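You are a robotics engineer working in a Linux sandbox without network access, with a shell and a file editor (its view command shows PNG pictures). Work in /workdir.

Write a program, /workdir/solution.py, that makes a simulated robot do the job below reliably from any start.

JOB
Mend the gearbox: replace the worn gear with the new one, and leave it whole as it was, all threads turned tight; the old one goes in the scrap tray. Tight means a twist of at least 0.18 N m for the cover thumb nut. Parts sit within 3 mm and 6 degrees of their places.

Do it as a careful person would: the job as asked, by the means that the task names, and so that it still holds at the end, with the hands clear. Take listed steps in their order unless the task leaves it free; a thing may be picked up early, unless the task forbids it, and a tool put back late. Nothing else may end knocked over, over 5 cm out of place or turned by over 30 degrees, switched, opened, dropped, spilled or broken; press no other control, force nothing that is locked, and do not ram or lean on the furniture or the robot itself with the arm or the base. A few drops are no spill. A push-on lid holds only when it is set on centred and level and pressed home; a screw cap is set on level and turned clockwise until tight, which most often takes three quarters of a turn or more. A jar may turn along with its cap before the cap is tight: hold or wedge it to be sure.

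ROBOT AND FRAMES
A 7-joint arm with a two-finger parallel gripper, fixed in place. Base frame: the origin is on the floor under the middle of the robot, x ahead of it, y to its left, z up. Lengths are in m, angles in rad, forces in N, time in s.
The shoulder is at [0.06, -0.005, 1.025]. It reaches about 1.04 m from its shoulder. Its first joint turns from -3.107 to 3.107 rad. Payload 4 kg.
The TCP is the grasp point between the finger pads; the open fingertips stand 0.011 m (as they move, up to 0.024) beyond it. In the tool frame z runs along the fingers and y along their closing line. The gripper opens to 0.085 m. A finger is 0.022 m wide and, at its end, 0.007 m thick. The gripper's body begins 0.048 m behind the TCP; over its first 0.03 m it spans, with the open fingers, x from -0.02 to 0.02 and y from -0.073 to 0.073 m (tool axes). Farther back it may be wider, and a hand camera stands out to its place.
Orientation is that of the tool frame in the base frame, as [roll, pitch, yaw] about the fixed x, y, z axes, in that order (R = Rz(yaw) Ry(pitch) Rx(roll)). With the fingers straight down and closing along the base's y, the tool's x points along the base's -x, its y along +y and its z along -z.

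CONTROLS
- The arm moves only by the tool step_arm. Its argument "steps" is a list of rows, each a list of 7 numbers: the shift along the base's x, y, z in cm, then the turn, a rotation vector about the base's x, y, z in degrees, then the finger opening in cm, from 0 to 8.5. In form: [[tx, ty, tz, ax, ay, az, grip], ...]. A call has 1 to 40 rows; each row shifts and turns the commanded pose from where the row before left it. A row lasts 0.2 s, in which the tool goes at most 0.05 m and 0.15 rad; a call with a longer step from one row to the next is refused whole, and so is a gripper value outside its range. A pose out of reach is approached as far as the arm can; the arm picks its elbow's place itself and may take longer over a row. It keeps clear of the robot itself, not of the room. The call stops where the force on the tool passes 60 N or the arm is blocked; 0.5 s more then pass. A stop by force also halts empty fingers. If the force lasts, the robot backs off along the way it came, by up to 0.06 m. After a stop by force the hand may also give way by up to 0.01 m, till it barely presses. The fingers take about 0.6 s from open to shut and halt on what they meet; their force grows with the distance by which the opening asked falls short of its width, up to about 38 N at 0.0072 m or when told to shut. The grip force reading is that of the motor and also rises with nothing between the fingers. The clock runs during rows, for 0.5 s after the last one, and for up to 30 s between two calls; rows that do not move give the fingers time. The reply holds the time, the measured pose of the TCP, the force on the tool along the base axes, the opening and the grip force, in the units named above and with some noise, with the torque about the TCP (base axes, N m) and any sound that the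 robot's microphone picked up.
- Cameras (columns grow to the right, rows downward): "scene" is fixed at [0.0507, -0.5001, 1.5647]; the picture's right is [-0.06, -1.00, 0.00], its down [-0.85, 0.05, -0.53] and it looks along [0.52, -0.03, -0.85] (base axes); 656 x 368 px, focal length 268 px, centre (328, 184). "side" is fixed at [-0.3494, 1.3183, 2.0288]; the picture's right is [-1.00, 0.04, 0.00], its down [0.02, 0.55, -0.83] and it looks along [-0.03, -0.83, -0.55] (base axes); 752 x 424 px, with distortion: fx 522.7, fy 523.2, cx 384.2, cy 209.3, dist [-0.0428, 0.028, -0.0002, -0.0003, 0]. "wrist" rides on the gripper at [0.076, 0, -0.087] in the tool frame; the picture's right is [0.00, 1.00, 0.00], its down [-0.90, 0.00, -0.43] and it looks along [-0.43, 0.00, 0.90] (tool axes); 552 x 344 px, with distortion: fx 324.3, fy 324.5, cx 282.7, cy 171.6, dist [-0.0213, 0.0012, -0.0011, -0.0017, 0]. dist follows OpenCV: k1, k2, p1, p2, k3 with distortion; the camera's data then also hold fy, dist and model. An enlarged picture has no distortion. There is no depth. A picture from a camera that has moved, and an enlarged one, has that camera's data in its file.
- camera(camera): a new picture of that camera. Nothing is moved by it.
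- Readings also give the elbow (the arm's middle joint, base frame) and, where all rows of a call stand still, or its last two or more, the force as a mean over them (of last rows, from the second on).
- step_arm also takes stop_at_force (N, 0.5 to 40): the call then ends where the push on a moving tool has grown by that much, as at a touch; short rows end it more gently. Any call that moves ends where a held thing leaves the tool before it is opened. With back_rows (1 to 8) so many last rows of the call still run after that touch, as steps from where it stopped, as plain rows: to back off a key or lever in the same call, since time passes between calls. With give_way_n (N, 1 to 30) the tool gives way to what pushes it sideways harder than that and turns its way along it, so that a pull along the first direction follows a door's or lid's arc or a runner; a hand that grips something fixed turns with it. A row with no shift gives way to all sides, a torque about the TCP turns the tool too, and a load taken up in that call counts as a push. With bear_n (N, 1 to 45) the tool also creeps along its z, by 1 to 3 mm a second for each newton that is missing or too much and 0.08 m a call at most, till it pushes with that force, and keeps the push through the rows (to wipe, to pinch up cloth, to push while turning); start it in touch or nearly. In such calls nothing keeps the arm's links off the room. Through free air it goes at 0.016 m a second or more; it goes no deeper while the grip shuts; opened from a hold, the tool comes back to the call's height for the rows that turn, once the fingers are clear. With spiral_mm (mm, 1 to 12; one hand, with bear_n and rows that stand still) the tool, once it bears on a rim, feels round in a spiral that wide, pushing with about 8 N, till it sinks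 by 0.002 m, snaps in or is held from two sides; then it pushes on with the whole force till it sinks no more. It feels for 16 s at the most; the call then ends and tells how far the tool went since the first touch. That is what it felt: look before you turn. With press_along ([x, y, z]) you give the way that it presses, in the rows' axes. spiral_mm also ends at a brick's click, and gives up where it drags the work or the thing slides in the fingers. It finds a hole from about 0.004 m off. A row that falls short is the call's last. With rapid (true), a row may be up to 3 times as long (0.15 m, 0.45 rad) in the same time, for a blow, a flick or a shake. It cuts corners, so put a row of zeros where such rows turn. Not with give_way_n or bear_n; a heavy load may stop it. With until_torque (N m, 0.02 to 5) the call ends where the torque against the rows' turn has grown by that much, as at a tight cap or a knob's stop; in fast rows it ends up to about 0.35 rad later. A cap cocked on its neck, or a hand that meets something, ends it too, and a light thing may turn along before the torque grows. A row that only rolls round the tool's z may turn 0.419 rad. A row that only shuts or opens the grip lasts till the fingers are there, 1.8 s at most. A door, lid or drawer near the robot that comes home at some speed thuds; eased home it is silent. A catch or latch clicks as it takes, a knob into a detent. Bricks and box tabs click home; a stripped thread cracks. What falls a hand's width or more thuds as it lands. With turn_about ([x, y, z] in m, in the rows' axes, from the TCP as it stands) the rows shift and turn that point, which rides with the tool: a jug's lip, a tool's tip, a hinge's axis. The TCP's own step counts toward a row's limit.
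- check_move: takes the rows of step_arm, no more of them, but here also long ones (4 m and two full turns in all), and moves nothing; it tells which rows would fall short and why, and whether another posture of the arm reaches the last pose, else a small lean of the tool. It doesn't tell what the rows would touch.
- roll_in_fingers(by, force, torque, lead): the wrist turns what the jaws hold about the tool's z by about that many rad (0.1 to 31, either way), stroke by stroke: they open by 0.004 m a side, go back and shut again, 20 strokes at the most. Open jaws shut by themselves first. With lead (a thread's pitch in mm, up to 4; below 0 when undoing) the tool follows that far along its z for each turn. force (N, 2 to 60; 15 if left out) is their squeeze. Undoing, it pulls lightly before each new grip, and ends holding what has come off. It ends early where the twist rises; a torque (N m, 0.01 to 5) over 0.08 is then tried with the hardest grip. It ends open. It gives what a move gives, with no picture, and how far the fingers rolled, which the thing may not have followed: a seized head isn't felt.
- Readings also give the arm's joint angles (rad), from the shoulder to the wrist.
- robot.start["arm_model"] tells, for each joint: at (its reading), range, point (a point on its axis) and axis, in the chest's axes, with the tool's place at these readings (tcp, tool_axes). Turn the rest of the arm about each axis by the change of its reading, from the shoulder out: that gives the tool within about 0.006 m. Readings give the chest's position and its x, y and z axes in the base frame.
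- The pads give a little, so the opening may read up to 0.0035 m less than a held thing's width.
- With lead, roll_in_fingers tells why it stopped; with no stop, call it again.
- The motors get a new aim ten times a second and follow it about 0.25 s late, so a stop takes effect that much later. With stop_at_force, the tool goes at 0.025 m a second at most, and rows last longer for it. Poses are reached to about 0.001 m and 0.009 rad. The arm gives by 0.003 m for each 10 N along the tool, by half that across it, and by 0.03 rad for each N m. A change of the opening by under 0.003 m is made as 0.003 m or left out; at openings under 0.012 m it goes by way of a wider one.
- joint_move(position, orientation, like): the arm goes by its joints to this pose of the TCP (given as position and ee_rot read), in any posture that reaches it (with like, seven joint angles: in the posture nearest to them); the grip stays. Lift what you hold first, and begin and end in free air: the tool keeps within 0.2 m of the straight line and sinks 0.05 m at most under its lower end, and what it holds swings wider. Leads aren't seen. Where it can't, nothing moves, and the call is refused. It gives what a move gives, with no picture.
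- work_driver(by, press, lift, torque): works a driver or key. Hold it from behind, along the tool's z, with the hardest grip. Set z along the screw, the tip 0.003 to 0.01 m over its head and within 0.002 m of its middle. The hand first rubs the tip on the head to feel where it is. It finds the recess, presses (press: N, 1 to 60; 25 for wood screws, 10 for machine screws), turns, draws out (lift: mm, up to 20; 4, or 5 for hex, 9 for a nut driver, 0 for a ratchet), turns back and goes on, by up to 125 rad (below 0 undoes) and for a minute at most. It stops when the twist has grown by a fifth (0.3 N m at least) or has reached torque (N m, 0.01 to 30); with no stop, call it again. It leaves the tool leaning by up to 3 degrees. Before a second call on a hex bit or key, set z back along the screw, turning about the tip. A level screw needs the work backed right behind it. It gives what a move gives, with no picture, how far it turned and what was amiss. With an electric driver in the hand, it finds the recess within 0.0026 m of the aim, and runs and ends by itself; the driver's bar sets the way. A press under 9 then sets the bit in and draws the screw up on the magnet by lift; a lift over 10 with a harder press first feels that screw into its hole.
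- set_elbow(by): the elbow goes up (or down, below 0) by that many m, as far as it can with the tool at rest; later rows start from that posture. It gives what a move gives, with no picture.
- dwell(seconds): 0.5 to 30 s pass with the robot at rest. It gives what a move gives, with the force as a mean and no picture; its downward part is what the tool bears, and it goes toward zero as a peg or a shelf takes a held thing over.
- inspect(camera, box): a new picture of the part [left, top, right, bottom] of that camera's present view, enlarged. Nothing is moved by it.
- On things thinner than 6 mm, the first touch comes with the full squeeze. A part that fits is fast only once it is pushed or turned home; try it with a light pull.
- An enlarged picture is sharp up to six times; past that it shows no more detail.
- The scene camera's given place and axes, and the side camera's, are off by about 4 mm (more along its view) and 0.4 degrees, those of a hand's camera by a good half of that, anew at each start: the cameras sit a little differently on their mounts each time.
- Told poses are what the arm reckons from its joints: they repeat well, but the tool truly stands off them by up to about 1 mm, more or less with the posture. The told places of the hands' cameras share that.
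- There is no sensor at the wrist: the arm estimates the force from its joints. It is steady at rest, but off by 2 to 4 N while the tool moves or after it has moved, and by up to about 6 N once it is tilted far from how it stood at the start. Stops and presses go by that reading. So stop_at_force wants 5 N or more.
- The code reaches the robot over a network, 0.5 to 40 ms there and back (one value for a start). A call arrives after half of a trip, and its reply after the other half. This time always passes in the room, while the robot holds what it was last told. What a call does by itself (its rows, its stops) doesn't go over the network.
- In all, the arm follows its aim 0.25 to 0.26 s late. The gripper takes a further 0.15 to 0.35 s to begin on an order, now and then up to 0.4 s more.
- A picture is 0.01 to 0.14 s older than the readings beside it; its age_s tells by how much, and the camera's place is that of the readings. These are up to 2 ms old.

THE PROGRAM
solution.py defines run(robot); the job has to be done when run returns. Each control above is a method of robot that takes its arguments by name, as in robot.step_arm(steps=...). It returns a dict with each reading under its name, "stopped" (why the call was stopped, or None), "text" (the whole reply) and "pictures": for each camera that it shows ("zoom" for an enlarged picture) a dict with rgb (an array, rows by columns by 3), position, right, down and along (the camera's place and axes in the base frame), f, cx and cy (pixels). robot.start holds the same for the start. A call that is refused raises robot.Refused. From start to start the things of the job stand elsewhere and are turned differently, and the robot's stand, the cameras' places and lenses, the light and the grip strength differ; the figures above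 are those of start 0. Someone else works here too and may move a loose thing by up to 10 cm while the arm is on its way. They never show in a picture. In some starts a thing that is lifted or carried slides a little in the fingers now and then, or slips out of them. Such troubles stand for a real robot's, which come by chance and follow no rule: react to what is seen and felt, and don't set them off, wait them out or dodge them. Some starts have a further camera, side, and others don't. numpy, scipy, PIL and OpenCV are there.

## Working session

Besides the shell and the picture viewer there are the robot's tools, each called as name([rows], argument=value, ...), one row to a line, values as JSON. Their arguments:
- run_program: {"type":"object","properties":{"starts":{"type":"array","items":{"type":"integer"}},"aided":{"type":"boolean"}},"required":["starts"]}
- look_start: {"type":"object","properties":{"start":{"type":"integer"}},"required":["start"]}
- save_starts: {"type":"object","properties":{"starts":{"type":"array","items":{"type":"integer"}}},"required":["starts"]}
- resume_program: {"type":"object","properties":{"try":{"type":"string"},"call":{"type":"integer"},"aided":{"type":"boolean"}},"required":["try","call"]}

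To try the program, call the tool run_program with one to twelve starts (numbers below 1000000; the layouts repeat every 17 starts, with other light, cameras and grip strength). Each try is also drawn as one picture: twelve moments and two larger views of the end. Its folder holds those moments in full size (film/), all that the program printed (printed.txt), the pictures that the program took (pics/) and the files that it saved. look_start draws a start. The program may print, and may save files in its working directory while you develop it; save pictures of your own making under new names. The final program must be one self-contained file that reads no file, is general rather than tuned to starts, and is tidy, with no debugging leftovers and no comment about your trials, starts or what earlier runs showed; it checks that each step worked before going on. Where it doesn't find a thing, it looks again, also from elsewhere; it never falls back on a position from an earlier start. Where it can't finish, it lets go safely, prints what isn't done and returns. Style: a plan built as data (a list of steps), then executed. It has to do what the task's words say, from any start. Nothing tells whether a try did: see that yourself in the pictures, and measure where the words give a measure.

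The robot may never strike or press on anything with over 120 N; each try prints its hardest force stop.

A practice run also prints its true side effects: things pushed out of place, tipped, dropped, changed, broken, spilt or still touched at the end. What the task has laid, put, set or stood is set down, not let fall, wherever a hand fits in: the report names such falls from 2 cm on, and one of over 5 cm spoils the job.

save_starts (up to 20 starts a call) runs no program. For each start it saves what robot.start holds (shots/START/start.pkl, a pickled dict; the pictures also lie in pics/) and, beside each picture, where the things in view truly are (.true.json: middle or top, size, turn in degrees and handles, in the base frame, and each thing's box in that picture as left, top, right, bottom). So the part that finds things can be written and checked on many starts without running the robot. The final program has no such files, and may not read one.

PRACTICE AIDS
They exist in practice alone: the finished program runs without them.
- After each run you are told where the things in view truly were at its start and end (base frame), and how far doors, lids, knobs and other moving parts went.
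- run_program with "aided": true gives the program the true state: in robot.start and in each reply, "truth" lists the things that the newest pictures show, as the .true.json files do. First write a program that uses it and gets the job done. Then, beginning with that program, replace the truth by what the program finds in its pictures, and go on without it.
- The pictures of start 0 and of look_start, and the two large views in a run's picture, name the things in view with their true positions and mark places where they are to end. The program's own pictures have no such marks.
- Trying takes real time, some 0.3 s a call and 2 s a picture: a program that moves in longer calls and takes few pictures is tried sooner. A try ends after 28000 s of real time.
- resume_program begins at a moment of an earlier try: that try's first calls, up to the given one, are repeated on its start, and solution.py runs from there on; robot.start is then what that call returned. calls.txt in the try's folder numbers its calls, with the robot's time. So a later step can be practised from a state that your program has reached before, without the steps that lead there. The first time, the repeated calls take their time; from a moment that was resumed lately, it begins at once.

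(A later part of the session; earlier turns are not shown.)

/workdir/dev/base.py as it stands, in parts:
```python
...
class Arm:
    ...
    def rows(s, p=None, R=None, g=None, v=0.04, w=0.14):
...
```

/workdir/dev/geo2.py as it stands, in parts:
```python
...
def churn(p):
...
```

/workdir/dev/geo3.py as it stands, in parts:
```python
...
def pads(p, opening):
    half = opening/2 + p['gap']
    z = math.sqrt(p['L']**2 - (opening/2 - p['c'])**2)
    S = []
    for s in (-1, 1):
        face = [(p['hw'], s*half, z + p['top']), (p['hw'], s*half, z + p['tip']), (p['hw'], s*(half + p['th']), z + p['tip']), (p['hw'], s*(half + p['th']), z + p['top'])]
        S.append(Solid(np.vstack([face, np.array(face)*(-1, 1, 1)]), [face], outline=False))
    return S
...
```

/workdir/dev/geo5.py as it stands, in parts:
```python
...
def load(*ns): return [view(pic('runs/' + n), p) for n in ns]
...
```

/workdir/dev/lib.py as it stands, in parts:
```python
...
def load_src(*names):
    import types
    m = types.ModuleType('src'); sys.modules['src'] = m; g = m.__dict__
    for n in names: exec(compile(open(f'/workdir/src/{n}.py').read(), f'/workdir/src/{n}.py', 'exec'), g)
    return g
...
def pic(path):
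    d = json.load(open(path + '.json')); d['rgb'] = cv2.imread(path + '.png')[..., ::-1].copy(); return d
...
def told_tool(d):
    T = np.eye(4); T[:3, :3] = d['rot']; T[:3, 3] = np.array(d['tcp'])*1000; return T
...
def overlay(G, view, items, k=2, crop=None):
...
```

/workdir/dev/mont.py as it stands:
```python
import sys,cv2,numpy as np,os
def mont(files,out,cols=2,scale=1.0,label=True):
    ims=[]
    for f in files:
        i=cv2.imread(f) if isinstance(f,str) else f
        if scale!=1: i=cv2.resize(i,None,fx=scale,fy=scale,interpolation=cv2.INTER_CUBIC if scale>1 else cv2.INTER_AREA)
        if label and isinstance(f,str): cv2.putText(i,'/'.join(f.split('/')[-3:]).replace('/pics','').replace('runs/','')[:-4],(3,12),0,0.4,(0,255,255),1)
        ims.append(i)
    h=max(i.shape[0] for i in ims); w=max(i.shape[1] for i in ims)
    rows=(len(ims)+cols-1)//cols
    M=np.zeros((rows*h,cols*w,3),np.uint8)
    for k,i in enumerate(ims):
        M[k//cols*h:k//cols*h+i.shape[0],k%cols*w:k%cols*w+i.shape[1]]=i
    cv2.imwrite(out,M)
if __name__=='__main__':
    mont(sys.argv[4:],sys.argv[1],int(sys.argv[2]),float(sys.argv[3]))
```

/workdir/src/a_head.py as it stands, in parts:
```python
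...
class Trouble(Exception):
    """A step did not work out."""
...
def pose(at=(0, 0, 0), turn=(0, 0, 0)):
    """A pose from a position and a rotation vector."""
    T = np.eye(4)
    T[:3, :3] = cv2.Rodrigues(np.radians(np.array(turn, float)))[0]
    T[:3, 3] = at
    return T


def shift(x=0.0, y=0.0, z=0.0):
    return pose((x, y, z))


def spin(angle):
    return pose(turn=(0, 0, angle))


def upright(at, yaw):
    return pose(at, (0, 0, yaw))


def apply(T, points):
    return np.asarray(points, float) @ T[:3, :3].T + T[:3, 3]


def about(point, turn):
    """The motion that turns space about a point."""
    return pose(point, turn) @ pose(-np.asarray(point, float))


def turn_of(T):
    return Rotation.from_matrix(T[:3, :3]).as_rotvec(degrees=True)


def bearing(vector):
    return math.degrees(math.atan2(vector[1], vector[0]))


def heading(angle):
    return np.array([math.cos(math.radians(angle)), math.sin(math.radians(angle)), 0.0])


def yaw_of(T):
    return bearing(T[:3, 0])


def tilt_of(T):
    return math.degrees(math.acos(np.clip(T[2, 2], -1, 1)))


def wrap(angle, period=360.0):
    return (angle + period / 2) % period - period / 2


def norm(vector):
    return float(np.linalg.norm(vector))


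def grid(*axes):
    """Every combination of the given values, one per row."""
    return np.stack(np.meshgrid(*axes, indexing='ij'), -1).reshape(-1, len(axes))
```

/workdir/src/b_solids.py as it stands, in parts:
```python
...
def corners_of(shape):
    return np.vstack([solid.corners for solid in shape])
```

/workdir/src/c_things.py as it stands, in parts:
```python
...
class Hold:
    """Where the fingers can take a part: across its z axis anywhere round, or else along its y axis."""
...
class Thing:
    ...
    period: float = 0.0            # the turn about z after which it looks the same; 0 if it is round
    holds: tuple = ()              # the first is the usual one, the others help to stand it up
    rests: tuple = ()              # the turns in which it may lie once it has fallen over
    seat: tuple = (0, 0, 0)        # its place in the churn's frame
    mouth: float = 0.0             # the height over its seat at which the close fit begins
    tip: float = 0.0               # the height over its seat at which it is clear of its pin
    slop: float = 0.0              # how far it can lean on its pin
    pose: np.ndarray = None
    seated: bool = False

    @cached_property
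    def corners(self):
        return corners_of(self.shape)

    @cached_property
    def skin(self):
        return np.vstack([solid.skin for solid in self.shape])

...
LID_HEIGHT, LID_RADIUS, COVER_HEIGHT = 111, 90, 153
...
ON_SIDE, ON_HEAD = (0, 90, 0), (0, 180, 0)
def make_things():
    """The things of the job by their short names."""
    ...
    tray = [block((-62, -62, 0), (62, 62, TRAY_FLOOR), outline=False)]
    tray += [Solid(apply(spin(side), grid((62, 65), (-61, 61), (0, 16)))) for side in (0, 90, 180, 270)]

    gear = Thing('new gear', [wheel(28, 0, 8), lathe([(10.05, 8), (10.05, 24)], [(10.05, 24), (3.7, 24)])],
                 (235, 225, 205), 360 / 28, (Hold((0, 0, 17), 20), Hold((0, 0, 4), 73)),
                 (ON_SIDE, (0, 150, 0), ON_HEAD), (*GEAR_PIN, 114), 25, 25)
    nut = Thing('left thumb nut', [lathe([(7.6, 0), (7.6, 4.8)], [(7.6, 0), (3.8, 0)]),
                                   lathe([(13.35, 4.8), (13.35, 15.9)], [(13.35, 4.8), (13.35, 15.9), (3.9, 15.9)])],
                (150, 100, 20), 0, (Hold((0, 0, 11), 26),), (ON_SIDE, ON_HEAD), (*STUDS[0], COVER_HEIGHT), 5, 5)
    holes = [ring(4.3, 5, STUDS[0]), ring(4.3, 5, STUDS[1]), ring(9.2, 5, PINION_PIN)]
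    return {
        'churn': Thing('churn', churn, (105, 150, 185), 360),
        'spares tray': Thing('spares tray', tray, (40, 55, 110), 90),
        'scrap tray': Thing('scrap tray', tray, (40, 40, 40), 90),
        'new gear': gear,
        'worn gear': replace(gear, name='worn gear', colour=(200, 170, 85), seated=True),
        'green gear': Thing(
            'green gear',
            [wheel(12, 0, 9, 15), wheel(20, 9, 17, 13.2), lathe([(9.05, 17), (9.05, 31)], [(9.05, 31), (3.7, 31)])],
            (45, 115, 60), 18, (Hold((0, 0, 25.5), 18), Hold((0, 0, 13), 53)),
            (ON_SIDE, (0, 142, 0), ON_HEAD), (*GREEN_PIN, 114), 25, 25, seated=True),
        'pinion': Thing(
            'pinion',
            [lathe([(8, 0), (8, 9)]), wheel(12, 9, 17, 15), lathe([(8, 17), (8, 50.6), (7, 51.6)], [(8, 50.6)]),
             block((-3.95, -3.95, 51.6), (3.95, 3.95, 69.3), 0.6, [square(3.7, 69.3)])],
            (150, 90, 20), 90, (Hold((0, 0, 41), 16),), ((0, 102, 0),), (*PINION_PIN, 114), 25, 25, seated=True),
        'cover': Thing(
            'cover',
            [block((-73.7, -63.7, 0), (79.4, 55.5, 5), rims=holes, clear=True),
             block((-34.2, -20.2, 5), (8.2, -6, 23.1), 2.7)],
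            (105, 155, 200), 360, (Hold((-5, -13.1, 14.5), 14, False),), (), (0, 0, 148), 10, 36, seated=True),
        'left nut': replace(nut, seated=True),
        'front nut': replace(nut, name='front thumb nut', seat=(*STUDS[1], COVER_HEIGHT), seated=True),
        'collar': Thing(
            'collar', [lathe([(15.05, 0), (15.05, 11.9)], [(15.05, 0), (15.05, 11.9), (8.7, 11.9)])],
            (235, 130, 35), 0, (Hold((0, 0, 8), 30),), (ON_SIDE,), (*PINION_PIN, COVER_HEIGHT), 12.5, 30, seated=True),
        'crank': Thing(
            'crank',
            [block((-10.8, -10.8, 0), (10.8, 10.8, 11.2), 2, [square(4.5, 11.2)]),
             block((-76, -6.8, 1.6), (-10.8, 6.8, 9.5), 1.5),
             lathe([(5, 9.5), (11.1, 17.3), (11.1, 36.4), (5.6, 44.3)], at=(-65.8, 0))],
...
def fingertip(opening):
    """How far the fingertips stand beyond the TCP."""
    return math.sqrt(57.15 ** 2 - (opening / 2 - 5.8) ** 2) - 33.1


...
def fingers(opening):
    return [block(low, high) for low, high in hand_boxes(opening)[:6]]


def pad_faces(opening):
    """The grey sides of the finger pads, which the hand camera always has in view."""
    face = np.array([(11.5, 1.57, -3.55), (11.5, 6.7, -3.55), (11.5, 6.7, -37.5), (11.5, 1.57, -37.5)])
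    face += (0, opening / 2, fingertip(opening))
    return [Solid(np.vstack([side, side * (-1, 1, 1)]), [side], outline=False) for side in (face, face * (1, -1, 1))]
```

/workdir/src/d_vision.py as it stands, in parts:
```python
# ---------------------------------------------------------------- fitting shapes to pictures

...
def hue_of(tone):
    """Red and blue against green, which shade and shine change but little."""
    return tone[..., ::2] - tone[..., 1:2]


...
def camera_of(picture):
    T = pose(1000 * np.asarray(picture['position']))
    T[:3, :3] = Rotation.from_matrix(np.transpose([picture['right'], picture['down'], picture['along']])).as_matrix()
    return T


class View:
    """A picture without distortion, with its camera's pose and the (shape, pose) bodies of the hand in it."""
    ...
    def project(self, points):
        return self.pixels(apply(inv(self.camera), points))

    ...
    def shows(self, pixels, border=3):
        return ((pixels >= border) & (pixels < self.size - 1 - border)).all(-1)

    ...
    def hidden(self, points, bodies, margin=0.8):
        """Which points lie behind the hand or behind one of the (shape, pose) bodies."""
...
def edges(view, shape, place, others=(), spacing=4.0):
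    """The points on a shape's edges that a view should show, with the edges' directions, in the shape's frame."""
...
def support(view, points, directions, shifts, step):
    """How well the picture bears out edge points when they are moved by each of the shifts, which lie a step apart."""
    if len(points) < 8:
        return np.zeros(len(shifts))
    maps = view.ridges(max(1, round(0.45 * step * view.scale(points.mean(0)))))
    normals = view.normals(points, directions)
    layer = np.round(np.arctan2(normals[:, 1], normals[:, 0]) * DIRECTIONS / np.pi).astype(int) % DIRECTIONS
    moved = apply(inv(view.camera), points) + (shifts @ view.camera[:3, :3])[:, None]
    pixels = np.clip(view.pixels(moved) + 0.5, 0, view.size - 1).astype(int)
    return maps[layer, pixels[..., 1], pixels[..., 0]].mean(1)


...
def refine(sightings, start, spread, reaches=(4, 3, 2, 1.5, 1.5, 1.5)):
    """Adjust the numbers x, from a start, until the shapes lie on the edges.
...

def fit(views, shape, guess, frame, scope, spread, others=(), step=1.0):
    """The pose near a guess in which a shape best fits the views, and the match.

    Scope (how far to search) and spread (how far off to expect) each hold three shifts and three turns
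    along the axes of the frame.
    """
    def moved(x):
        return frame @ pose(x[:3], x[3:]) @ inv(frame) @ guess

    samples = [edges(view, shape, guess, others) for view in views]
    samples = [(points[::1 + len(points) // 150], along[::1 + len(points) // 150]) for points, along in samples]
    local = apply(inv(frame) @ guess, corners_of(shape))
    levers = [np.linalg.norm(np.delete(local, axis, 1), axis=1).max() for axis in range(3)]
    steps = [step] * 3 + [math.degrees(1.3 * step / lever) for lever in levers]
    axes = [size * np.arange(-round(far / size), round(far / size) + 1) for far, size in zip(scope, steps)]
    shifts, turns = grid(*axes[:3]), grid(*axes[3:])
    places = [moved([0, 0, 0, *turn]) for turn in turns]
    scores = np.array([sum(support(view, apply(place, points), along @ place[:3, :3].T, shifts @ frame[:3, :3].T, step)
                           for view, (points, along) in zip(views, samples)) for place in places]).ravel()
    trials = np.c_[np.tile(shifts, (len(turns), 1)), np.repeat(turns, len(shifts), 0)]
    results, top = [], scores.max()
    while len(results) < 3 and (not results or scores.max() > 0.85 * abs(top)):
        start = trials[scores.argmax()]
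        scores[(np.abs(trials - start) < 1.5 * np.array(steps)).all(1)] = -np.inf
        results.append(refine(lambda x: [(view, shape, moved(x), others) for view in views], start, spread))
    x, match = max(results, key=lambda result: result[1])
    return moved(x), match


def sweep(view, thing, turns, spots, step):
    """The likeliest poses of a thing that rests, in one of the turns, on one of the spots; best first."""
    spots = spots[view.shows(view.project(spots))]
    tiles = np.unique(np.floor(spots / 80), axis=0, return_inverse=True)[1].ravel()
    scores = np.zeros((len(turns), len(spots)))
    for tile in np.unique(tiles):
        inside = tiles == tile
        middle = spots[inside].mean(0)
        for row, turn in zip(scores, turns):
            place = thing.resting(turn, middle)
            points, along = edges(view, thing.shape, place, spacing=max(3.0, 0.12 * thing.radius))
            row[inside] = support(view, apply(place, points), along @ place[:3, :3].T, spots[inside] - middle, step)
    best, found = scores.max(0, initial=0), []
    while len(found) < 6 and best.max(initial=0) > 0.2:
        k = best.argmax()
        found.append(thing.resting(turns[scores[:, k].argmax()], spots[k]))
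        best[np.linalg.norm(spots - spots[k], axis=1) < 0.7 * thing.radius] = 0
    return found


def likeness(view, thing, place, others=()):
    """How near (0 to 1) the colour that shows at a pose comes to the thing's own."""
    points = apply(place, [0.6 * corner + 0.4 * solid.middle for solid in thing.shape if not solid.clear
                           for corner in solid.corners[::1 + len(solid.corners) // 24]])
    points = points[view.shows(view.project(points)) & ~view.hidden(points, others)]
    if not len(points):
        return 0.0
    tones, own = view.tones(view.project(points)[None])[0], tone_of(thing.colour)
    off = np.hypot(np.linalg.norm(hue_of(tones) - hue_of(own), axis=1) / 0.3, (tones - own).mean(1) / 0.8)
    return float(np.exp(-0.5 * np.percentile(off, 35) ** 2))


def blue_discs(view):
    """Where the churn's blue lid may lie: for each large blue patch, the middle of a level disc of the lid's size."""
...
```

```bash
cd /workdir; python - <<'EOF'
s = open('src/d_vision.py').read()
a = s.index('def fit(views'); b = s.index('def sweep(')
s = s[:a] + '''def fit(views, bodies, frame, scope, spread, others=(), step=1.0):
    """The small motion after which (shape, pose) bodies best fit the views, and the match.

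    Scope (how far to search) and spread (how far off to expect them) each hold three shifts and three
    turns along the axes of the frame.
    """
    def motion(x):
        return frame @ pose(x[:3], x[3:]) @ inv(frame)

    def sightings(x):
        moved = [(shape, motion(x) @ place) for shape, place in bodies]
        return [(view, *body, [*others, *moved[:k], *moved[k + 1:]]) for view in views for k, body in enumerate(moved)]

    local = np.vstack([apply(inv(frame) @ place, corners_of(shape)) for shape, place in bodies])
    levers = [np.linalg.norm(np.delete(local, axis, 1), axis=1).max() for axis in range(3)]
    steps = np.array([step] * 3 + [math.degrees(1.3 * step / lever) for lever in levers])
    axes = [size * np.arange(-round(far / size), round(far / size) + 1) for far, size in zip(scope, steps)]
    shifts, turns = grid(*axes[:3]), grid(*axes[3:])
    scores = np.zeros((len(turns), len(shifts)))
    for view, shape, place, in_the_way in sightings(np.zeros(6)):
        points, along = edges(view, shape, place, in_the_way)
        some = slice(None, None, 1 + len(points) // 120)
        for row, turn in zip(scores, turns):
            turned = motion([0, 0, 0, *turn]) @ place
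            row += len(points) * support(view, apply(turned, points[some]), along[some] @ turned[:3, :3].T,
                                         shifts @ frame[:3, :3].T, step)
    trials = np.c_[np.tile(shifts, (len(turns), 1)), np.repeat(turns, len(shifts), 0)]
    scores, top, results = scores.ravel(), abs(scores.max()), []
    while len(results) < 3 and (not results or scores.max() > 0.85 * top):
        start = trials[scores.argmax()]
        scores[(np.abs(trials - start) < 1.5 * steps).all(1)] = -np.inf
        results.append(refine(sightings, start, spread))
    x, match = max(results, key=lambda result: result[1])
    return motion(x), match


''' + s[b:]
s = s.replace('if len(points) < 8:\n        return np.zeros(len(shifts))', 'if not len(points):\n        return np.zeros(len(shifts))')
open('src/d_vision.py', 'w').write(s)
s = open('src/c_things.py').read()
s = s.replace(', seated=True', '').replace("    seated: bool = False\n", "").replace("replace(nut)", "nut")
s = s.replace("(Hold((0, 0, 11), 26),)", "(Hold((0, 0, 12), 26), Hold((0, 0, 6.5), 26))")
open('src/c_things.py', 'w').write(s)
EOF
cat > src/e_arm.py <<'EOF'
# ---------------------------------------------------------------- the arm

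FLIP = np.diag([-1.0, 1.0, -1.0, 1.0])      # between the tool's frame and an upright one
UPPER_ARM, FOREARM, HAND = 420.8, 314.3, 309.5
REACH = 722                                 # of the wrist, with the elbow still bent
TWIST = 135                                 # how far the last joint is turned from its middle
PIVOT = 18                                  # from the TCP to what the fingers hold
GIVE = 0.3                                  # mm that the arm gives for each N along the tool


def lean_of(tool):
    """The rotation vector by which a tool leans from straight down."""
    axis = np.cross(UP, -tool[:3, 2])
    return axis / max(norm(axis), 1e-9) * tilt_of(tool @ FLIP)


def angle_between(a, b):
    return np.degrees(np.arctan2(np.linalg.norm(np.cross(a, b), axis=-1), (a * b).sum(-1)))


class Arm:
    """Gathers rows with to() and jaws(), and sends them with go()."""

    def __init__(self, robot):
        self.robot, self.rows, self.heard = robot, [], set()
        self.note(robot.start)
        self.aim, self.grip = self.tool, 85.0
        joints = 1000 * np.array(robot.start['arm_model']['point'])
        self.shoulder = 1000 * np.array(robot.start['chest position']) + (*joints[0, :2], joints[1, 2])

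    def note(self, reply):
        self.tool = pose(1000 * np.array(reply['position']))
        self.tool[:3, :3] = Rotation.from_euler('xyz', reply['ee_rot']).as_matrix()
        self.opening, self.force = 1000 * reply['opening'], np.array(reply['contact_force'])
        self.heard |= {sound for sound in ('snap', 'crack') if sound in str(reply.get('sound'))}

    def posture(self, tools):
        """For tool poses: the last joint's angle, the wrist's bend and its distance from the shoulder."""
        along = tools[..., :3, 2]
        wrist = tools[..., :3, 3] - HAND * along - self.shoulder
        span, level = np.linalg.norm(wrist, axis=-1), np.linalg.norm(wrist[..., :2], axis=-1)
        rise = (np.arctan2(wrist[..., 2], level)
                - np.arccos(np.clip((FOREARM ** 2 + span ** 2 - UPPER_ARM ** 2) / (2 * FOREARM * span), -1, 1)))
        forearm = wrist * (1, 1, 0) * (np.cos(rise) / level)[..., None] + np.sin(rise)[..., None] * UP
        hinge = np.cross(along, forearm)
        twist = np.arctan2(-(hinge * tools[..., :3, 0]).sum(-1), (hinge * tools[..., :3, 1]).sum(-1))
        return np.degrees(twist), angle_between(forearm, along), span

    def shortfall(self, tools):
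        """By how many degrees tool poses would have to lean towards the shoulder to be in reach."""
        inward = self.shoulder - tools[..., :3, 3] - PIVOT * tools[..., :3, 2]
        far, length = np.linalg.norm(inward, axis=-1), HAND + PIVOT
        allowed = np.degrees(np.arccos(np.clip((far ** 2 + length ** 2 - REACH ** 2) / (2 * far * length), -1, 1)))
        return np.maximum(angle_between(-tools[..., :3, 2], inward) - allowed, 0)

    def within_reach(self, tool):
        pivot = apply(tool, PIVOT * UP)
        axis = np.cross(self.shoulder - pivot, tool[:3, 2])
        return about(pivot, axis / norm(axis) * self.shortfall(tool)) @ tool

    def facing(self, point, twist=0.0, lean=0.0):
        """The tool at a point with its camera on the far side, then twisted, and leant to point outward."""
        return upright(point, bearing(point - self.shoulder) + 180) @ pose(turn=(0, lean, 0)) @ spin(twist) @ FLIP

    def to(self, target, speed=200.0):
        """Add a straight way to a pose. The hand turns the way round that its last joint allows."""
        ends = self.aim, target
        points, leans = [T[:3, 3] for T in ends], [lean_of(T) for T in ends]
        yaws = [yaw_of(pose(turn=-lean) @ T @ FLIP) for T, lean in zip(ends, leans)]
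        needed = (self.posture(target)[0] - self.posture(self.aim)[0]
                  + wrap(bearing(points[1] - self.shoulder) - bearing(points[0] - self.shoulder)))
        swing, tip = needed + wrap(yaws[1] - yaws[0] - needed), norm(leans[1] - leans[0])
        distance = norm(points[1] - points[0])
        rolls_only = distance < 1.5 and tip < 0.05 and norm(leans[0]) < 1
        count = math.ceil(max(distance / (0.2 * speed), (abs(swing) + tip) / (22.6 if rolls_only else 7.5), 1))
        for share in np.arange(1, count + 1) / count:
            self.add_row(self.within_reach(
                pose(points[0] + share * (points[1] - points[0]), leans[0] + share * (leans[1] - leans[0]))
                @ spin(yaws[0] + share * swing) @ FLIP))
        return self

    def add_row(self, tool):
        move, turn = np.round(tool[:3, 3] - self.aim[:3, 3], 1), np.round(turn_of(tool @ inv(self.aim)), 1)
        self.aim = pose(move) @ about(self.aim[:3, 3], turn) @ self.aim
        self.rows.append([*(move / 10).tolist(), *turn.tolist(), round(self.grip / 10, 2)])

    def rise(self, height, speed=200.0):
        return self.to(shift(z=height) @ self.aim, speed)

    def jaws(self, opening):
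        self.grip = min(float(opening), 85.0)
        return self.wait(1)

    def wait(self, rows):
        for _ in range(rows):
            self.add_row(self.aim)
        return self

    def go(self, **options):
        """Send the rows. True if a stop that the options ask for ended them."""
        rows, self.rows = self.rows, []
        for first in range(0, len(rows), 40):
            try:
                reply = self.robot.step_arm(steps=rows[first:first + 40], **options)
            except self.robot.Refused as refusal:
                self.aim = self.tool
                raise Trouble(f'the robot refused a move ({refusal})')
            self.note(reply)
            if reply['stopped']:
                self.aim = self.tool
                if not options or 'left the tool' in reply['stopped']:
                    raise Trouble(reply['stopped'])
                return True
        if 'bear_n' in options:
            self.aim = self.tool @ shift(z=-GIVE * float(self.force @ self.tool[:3, 2]))
        return False

    def arrive(self):
        """Send the rows, which lead through free air, and see that the tool gets to their end."""
        target = self.aim
        for _ in range(3):
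            self.go()
            off = inv(target) @ self.tool
            if norm(off[:3, 3]) < 2 and norm(turn_of(off)) < 1.5:
                return
            self.aim = self.tool
            self.to(target, 100)
        self.rows, self.aim = [], self.tool
        raise Trouble('the arm fell short')

    def lower(self, target, near, beyond=3.0):
        """Come straight down to a pose, slowly from near mm over it, and go on until the hand touches or is beyond it.

        Gives the height over the pose at which it ended.
        """
        def height():
            return self.tool[2, 3] - target[2, 3]

        if height() > near + 2 and self.to(shift(z=near) @ target, 25).go(stop_at_force=10):
            return height()
        self.aim = self.tool
        self.to(shift(z=height() - 2) @ target, 10)
        self.to(shift(z=-beyond) @ target, 10).go(stop_at_force=5)
        return height()


EOF
cat > src/f_world.py <<'EOF'
# ---------------------------------------------------------------- what stands where

CELL = 5.0
FOUND = 0.45                                # the match from which a thing counts as seen


class World:
    """The things' poses and the free room on the table, as the cameras show them."""

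    def __init__(self, robot, arm):
        self.robot, self.arm = robot, arm
        self.things = make_things()
        self.churn = self.things['churn']
        self.held, self.in_hand = None, None
        self.lenses = robot.start['pictures']
        self.mount = inv(arm.tool) @ camera_of(self.lenses['wrist'])
        self.mount_error = np.eye(4)
        self.crank_turn = 0.0
        self.cells, self.bare, self.foreign = None, None, None

    # -- bookkeeping

    @property
    def table(self):
        return self.churn.pose[2, 3]

    def standing(self, *but):
        return [thing for thing in self.things.values()
                if thing.pose is not None and thing is not self.held and thing not in but]

    def bodies(self, *but):
        """The (shape, pose) of every known thing but these."""
        bodies = [(thing.shape, thing.pose) for thing in self.standing(*but)]
        if self.held and self.held not in but:
            bodies.append((self.held.shape, self.arm.tool @ self.in_hand))
        return bodies

    def home(self, part):
        turn = self.crank_turn if part.name in ('pinion', 'crank') else 0
        return self.churn.pose @ upright(part.seat, turn)

    def on_churn(self, thing):
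        middle = apply(inv(self.churn.pose) @ thing.pose, thing.middle)
        return thing is self.churn or (norm(middle[:2]) < LID_RADIUS + 10 and middle[2] > LID_HEIGHT)

    def on_pin(self, part):
        off = inv(self.home(part)) @ part.pose
        return norm(off[:2, 3]) < 4.5 and -4 < off[2, 3] < part.tip and tilt_of(off) < 6 + part.slop

    def seated(self, part):
        return self.on_pin(part) and part.pose[2, 3] - self.home(part)[2, 3] < 3

    def landmarks(self):
        """The churn and those parts on it that cannot shift."""
        fixed = [self.things[name] for name in ('cover', 'left nut', 'front nut')]
        return [self.churn] + [part for part in fixed if part is not self.held and self.seated(part)]

    def move_churn(self, motion):
        for thing in [thing for thing in self.standing() if self.on_churn(thing)]:
            thing.pose = motion @ thing.pose

    # -- pictures

    def look(self, points=None, camera='wrist'):
        """A view from where the hand is, enlarged on the points if any are given."""
        lens = self.lenses[camera]
        whole = View(lens, self.arm.tool @ self.mount @ self.mount_error)
        size, corner = whole.size, np.zeros(2)
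        if points is not None:
            pixels = np.clip(whole.project(points), 0, whole.size)
            size = whole.size * np.clip(((np.ptp(pixels, axis=0) + 16) * 1.15 / whole.size).max(), 0.17, 1)
            corner = np.clip((pixels.min(0) + pixels.max(0) - size) / 2, 0, whole.size - size)
        reply = self.robot.inspect(camera=camera, box=[int(edge) for edge in (*corner, *(corner + size))])
        picture = reply['pictures']['zoom']
        if camera != 'wrist':
            return View(picture, camera_of(picture))
        return View(picture, camera_of(picture) @ self.mount_error, [(fingers(round(self.arm.opening)), self.arm.tool)])

    def look_at(self, thing, place, margin=5.0):
        return self.look(apply(place, thing.corners)[:, None].repeat(3, 1).reshape(-1, 3)
                         + np.tile(margin * np.array([heading(0), heading(120), heading(240)]), (len(thing.corners), 1)))

    # -- fitting known things

    def fit_churn(self, views, scope=3.0):
        """Follow the churn where it has slid a little. True if it was seen."""
        marks = self.landmarks()
        motion, match = fit(views, [(thing.shape, thing.pose) for thing in marks], self.churn.pose,
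                            (scope, scope, 0, 0, 0, 0), (scope, scope, 0.3, 0.01, 0.01, 0.5), self.bodies(*marks), 1.5)
        if match > FOUND:
            self.move_churn(motion)
        return match > FOUND

    def fit_thing(self, views, thing, guess, scope=5.0, rise=0.0, turn=12.0, spread=3.0):
        """The pose near a guess in which a resting thing fits the views, and the match."""
        level = abs(guess[2, 2]) > 0.95
        turn = min(turn, thing.period / 2, 15 if thing.period == 90 else 180) if level else turn
        motion, match = fit(views, [(thing.shape, guess)], pose(apply(guess, thing.holds[0].centre if thing.holds else thing.middle)),
                            (scope, scope, rise, 0, 0, turn), (scope, scope, max(rise, spread / 2), spread, spread, turn + 0.01),
                            self.bodies(thing), max(1.0, scope / 6, thing.radius / 50))
        return motion @ guess, match

    def see(self, thing, **options):
        """Look closely at a thing where it should be, and note its pose. True if it is there."""
        place, match = self.fit_thing([self.look_at(thing, thing.pose)], thing, thing.pose, **options)
        if match > FOUND:
            thing.pose = place
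        return match > FOUND

    def fit_held(self, view):
        """Note how the held part sits in the fingers, which it may have slid in. True if it was seen."""
        part, tool = self.held, self.arm.tool
        body, frame = [(part.shape, tool @ self.in_hand)], tool @ shift(z=fingertip(self.arm.opening) - 6)
        tight = fit([view], body, frame, (1, 0, 0, 0, 0, 0), (0.7, 0.3, 0.3, 0.3, 0.7, 2 if part.period else 0.01))
        loose = fit([view], body, frame, (5, 0, 6, 0, 12, 0), (4, 0.3, 4, 0.5, 8, 2 if part.period else 0.01))
        motion, match = loose if loose[1] > tight[1] + 0.04 else tight
        if match > FOUND:
            self.in_hand = inv(tool) @ motion @ tool @ self.in_hand
        return match > FOUND

    def fit_pinion(self, views):
        """Note how the pinion leans and is turned on its pin. True if it was seen."""
        pinion = self.things['pinion']
        guess = upright(self.home(pinion)[:3, 3], yaw_of(pinion.pose))
        motion, match = fit(views, [(pinion.shape, guess)], guess, (0, 0, 0, 2.4, 2.4, 15), (0.4, 0.4, 0.5, 2, 2, 15),
                            self.bodies(pinion), 0.7)
        if match > FOUND - 0.1:
            pinion.pose = motion @ guess
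        return match > FOUND - 0.1

    # -- finding things

    def find_lid(self, view):
        """The churn's pose but for its turn, or None."""
        lid, found = self.churn.shape[:1], []
        for middle in blue_discs(view):
            guess = pose(middle - LID_HEIGHT * UP)
            motion, match = fit([view], [(lid, guess)], pose(middle), (12, 12, 12, 0, 0, 0),
                                (30, 30, 30, 0.01, 0.01, 0.01), step=4)
            if 300 < norm(middle - self.arm.shoulder) < 1000 and len(edges(view, lid, motion @ guess)[0]) > 20:
                found.append((match, motion @ guess))
        match, place = max(found, key=lambda pair: pair[0], default=(0, None))
        return place if match > 0.62 else None

    def find_churn(self, view):
        """Find the churn, with all that is on it, anywhere in a view. True if it was seen."""
        lid = self.find_lid(view)
        if lid is None:
            return False
        self.move_churn(pose(lid[:3, 3] - self.churn.pose[:3, 3]))
        marks, results = self.landmarks(), []
        for turn in range(0, 360, 20):
            turned = about(lid[:3, 3], turn * UP)
            motion, match = fit([view], [(thing.shape, turned @ thing.pose) for thing in marks], lid,
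                                (2, 2, 0, 0, 0, 10), (3, 3, 3, 0.01, 0.01, 20), step=2)
            results.append((match, motion @ turned))
        self.move_churn(max(results, key=lambda pair: pair[0])[1])
        return self.fit_churn([view])

    def calibrate(self, views, pads):
        """Find how the camera truly sits on the hand, from views of the churn all round and one of the finger pads."""
        faces, tool = pad_faces(self.arm.opening), self.arm.tool
        pads.hand = ()
        motion, _ = fit([pads], [(faces, tool)], tool, (6, 6, 6, 0, 0, 0), (3, 3, 3, 0.01, 0.01, 0.01))
        error = inv(pads.camera) @ inv(motion) @ pads.camera
        told = [(view, view.camera) for view in (pads, *views)]

        def mounted(x):
            for view, camera in told:
                view.camera = camera @ pose(x[:3], x[3:6])

        def slid(x):
            return self.churn.pose @ upright(x[6:9], x[9]) @ inv(self.churn.pose)

        def sightings(x):
            mounted(x)
            return [(pads, faces, tool, ())] + [(view, thing.shape, slid(x) @ thing.pose, self.bodies(thing))
                                                for view in views for thing in marks]

        start = np.r_[error[:3, 3], np.zeros(7)]
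        mounted(start)
        marks = self.landmarks()
        self.move_churn(fit(views, [(thing.shape, thing.pose) for thing in marks], self.churn.pose, (7, 7, 7, 0, 0, 0),
                            (7, 7, 7, 0.01, 0.01, 2), self.bodies(*marks), 1.5)[0])
        x, match = refine(sightings, start, (3, 3, 3, 0.25, 0.25, 0.25, 3, 3, 3, 1))
        if match < FOUND:
            raise Trouble('the gearbox does not look as it should')
        mounted(x)
        self.mount_error = self.mount_error @ pose(x[:3], x[3:6])
        self.move_churn(slid(x))

    def find_crank(self, views):
        """Note which way the crank points."""
        crank, results = self.things['crank'], []
        for turn in range(0, 360, 20):
            guess = self.churn.pose @ upright(crank.seat, turn) @ pose(turn=(0, -3, 0))
            results.append(self.fit_thing(views, crank, guess, scope=2.0, turn=10))
        crank.pose, match = max(results, key=lambda pair: pair[1])
        if match < FOUND:
            raise Trouble('the crank is not to be seen')
        self.crank_turn = yaw_of(inv(self.churn.pose) @ crank.pose)
        self.things['pinion'].pose = self.home(self.things['pinion'])

    def rests_of(self, thing):
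        """The turns in which a thing may be found."""
        yaws = np.arange(0, 360, min(15, 400 / thing.radius))
        turns = [spin(yaw) for yaw in yaws if yaw <= thing.period] if thing.period >= 90 else [spin(0)]
        for rest in thing.rests:
            turns += [spin(yaw) @ pose(turn=rest) for yaw in (yaws[:1] if rest == ON_HEAD else yaws)]
        return turns

    def search(self, view, thing):
        """Search a view for a thing on the table or the churn, and look closely at what may be it. True if found."""
        step = max(2.5, thing.radius / 18)
        level = grid(np.arange(-450, 450, step), np.arange(-450, 450, step), [0.0])
        spots = [level + (*view.camera[:2, 3], self.table + 1)]
        if thing.holds:
            lid = level[np.linalg.norm(level, axis=1) < LID_RADIUS + 5] + self.churn.pose[:3, 3]
            covered = self.things['cover'] in self.landmarks() or thing.name == 'cover'
            spots += [lid + height * UP for height in (LID_HEIGHT, 122, COVER_HEIGHT if covered else 131)]
        others, found = self.standing(thing, self.churn), []
        for place in sweep(view, thing, self.rests_of(thing), np.vstack(spots), step):
            middle = apply(place, thing.middle)
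            if not any(norm(apply(other.pose, other.middle) - middle) < 0.6 * min(other.radius, thing.radius)
                       and bool(other.holds) == bool(thing.holds) for other in others):
                place, match = self.fit_thing([view], thing, place, scope=step)
                found.append((match * (0.6 + 0.4 * likeness(view, thing, place)), place))
        for _, place in sorted(found, key=lambda pair: -pair[0])[:3]:
            close, middle = self.look_at(thing, place, 10), apply(place, thing.middle)
            floor = (*middle[:2], apply(place, thing.corners)[:, 2].min())
            spots = floor + grid(np.arange(-7, 7.1, 1.4), np.arange(-7, 7.1, 1.4), [0.0])
            guesses = [place] + [guess for turns in by_tilt(self.rests_of(thing))
                                 for guess in sweep(close, thing, turns, spots, 1.4)[:1]]
            place, match = max((self.fit_thing([close], thing, guess, scope=2.0, rise=4.0, spread=6.0)
                                for guess in guesses), key=lambda pair: pair[1])
            if match > FOUND + 0.05 and likeness(close, thing, place) > 0.15:
                thing.pose = place
                return True
        return False

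    # -- room on the table

    def map_table(self, views):
        """Note which cells around the churn show bare table, and which show something unknown."""
        across = np.arange(-560, 561, CELL)
        self.cells = grid(across, across, [0.0]) + self.churn.pose[:3, 3]
        tones, clear, masked = [], [], np.zeros(len(self.cells), bool)
        for view in views:
            pixels = view.project(self.cells)
            behind = view.shows(pixels) & view.hidden(self.cells, self.bodies(), 2)
            masked |= behind & ~view.hidden(self.cells, (), 2)
            clear.append(view.shows(pixels) & ~behind)
            tones.append(view.tones(pixels.reshape(len(across), -1, 2)).reshape(-1, 3))
        hues, clear = hue_of(np.array(tones)), np.array(clear)
        near = np.linalg.norm(self.cells - self.churn.pose[:3, 3], axis=1) < 170
        wood = np.median(hues[clear & near], axis=0)
        bare = (clear & ((hues @ wood) > 0.45 * wood @ wood) & (np.linalg.norm(hues - wood, axis=2) < 0.4)).any(0)
        kernel = np.ones((3, 3), np.uint8)
        bare = (bare | (masked & ~clear.any(0))).reshape(len(across), -1).astype(np.uint8)
        self.bare = cv2.morphologyEx(cv2.morphologyEx(bare, cv2.MORPH_OPEN, kernel), cv2.MORPH_CLOSE, kernel, iterations=2)
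        border = (cv2.dilate(self.bare, kernel) > self.bare).ravel() & clear.any(0)
        outward = heading(bearing(self.churn.pose[:3, 3] - self.arm.shoulder))
        border &= (self.cells - self.churn.pose[:3, 3]) @ outward > 110
        self.foreign = (self.cells[border][::2, None] + np.arange(10, 260, 30)[:, None] * UP).reshape(-1, 3)

    def cell_of(self, points):
        index = np.round((points[..., :2] - self.cells[0, :2]) / CELL).astype(int).clip(0, len(self.bare) - 1)
        return index[..., 0], index[..., 1]

    def room(self, part):
        """For each cell, how far it is from the nearest thing in the way of setting a part down."""
        def distance(free):
            return CELL * cv2.distanceTransform(free, cv2.DIST_L2, 5)

        free = np.ones_like(self.bare)
        for thing in self.standing(part):
            free[self.cell_of(apply(thing.pose, thing.skin))] = 0
        free = cv2.erode(cv2.dilate(cv2.morphologyEx(free, cv2.MORPH_OPEN, np.ones((3, 3), np.uint8)), None), None)
        beside_churn = np.linalg.norm(self.cells - self.churn.pose[:3, 3], axis=1).reshape(free.shape) - LID_RADIUS
        return np.minimum.reduce([distance(free), distance(self.bare) - 12, beside_churn - 22])

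    def obstacles(self):
        return np.vstack([apply(thing.pose, thing.skin) for thing in self.standing()] + [self.foreign])


def by_tilt(turns):
    """The turns in groups that rest on the same side."""
    groups = {}
    for turn in turns:
        groups.setdefault(tuple(turn[2, :3].round(2) + 0.0), []).append(turn)
    return groups.values()


EOF
cat > dev/t_survey.py <<'EOF'
from lib import *
G = load_src('a_head', 'b_solids', 'c_things', 'd_vision', 'e_arm', 'f_world'); globals().update(G)
class Rob:
    class Refused(Exception): pass
    def __init__(s, n): s.start = pickle.load(open(f'shots/{n}/start.pkl', 'rb'))
def mk(w, f):
    d = pic(f); w.arm.tool = told_tool(d); w.arm.opening = d['opening']*1000
    return View(d, camera_of(d) @ w.mount_error, [(fingers(round(d['opening']*1000)), w.arm.tool)]), d
if __name__ == '__main__':
  ims = []
  for s in (1, 2, 3, 5, 8, 14):
    r = Rob(s); w = World(r, Arm(r)); t0 = time.time()
    d = r.start['pictures']['scene']
    w.churn.pose = w.find_lid(View(d, camera_of(d)))
    for n, th in w.things.items():
        if th.holds and n != 'new gear': th.pose = w.home(th)
    v, d = mk(w, f'runs/019_start{s}/far')
    ok = w.find_churn(v)
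    true = [np.array([*t['centre'][:2], .748])*1000 for t in d['truth'] if 'ice' in t['name']][0]
    print(s, ok, w.churn.pose[:3,3] - true, round(yaw_of(w.churn.pose), 2), round(time.time() - t0, 1))
    vs = [mk(w, f'runs/019_start{s}/near_{y}')[0] for y in (135, 225, 45)]
    pv, _ = mk(w, f'runs/019_start{s}/cap_before')
    w.calibrate(vs, pv)
    print('  ', w.churn.pose[:3,3] - true, round(yaw_of(w.churn.pose), 2), w.mount_error[:3,3], turn_of(w.mount_error), round(time.time() - t0, 1))
    w.find_crank(vs); print('   crank', w.crank_turn, (inv(w.churn.pose) @ w.things['crank'].pose)[:3,3], round(time.time() - t0, 1))
    ims.append(overlay(G, vs[1], [(t.shape, t.pose, w.bodies(t)) for t in w.landmarks() + [w.things['crank']]], 1))
  mont(ims, 'view/a.png', 3)
EOF
python dev/t_survey.py
```

```text
(no output)
```

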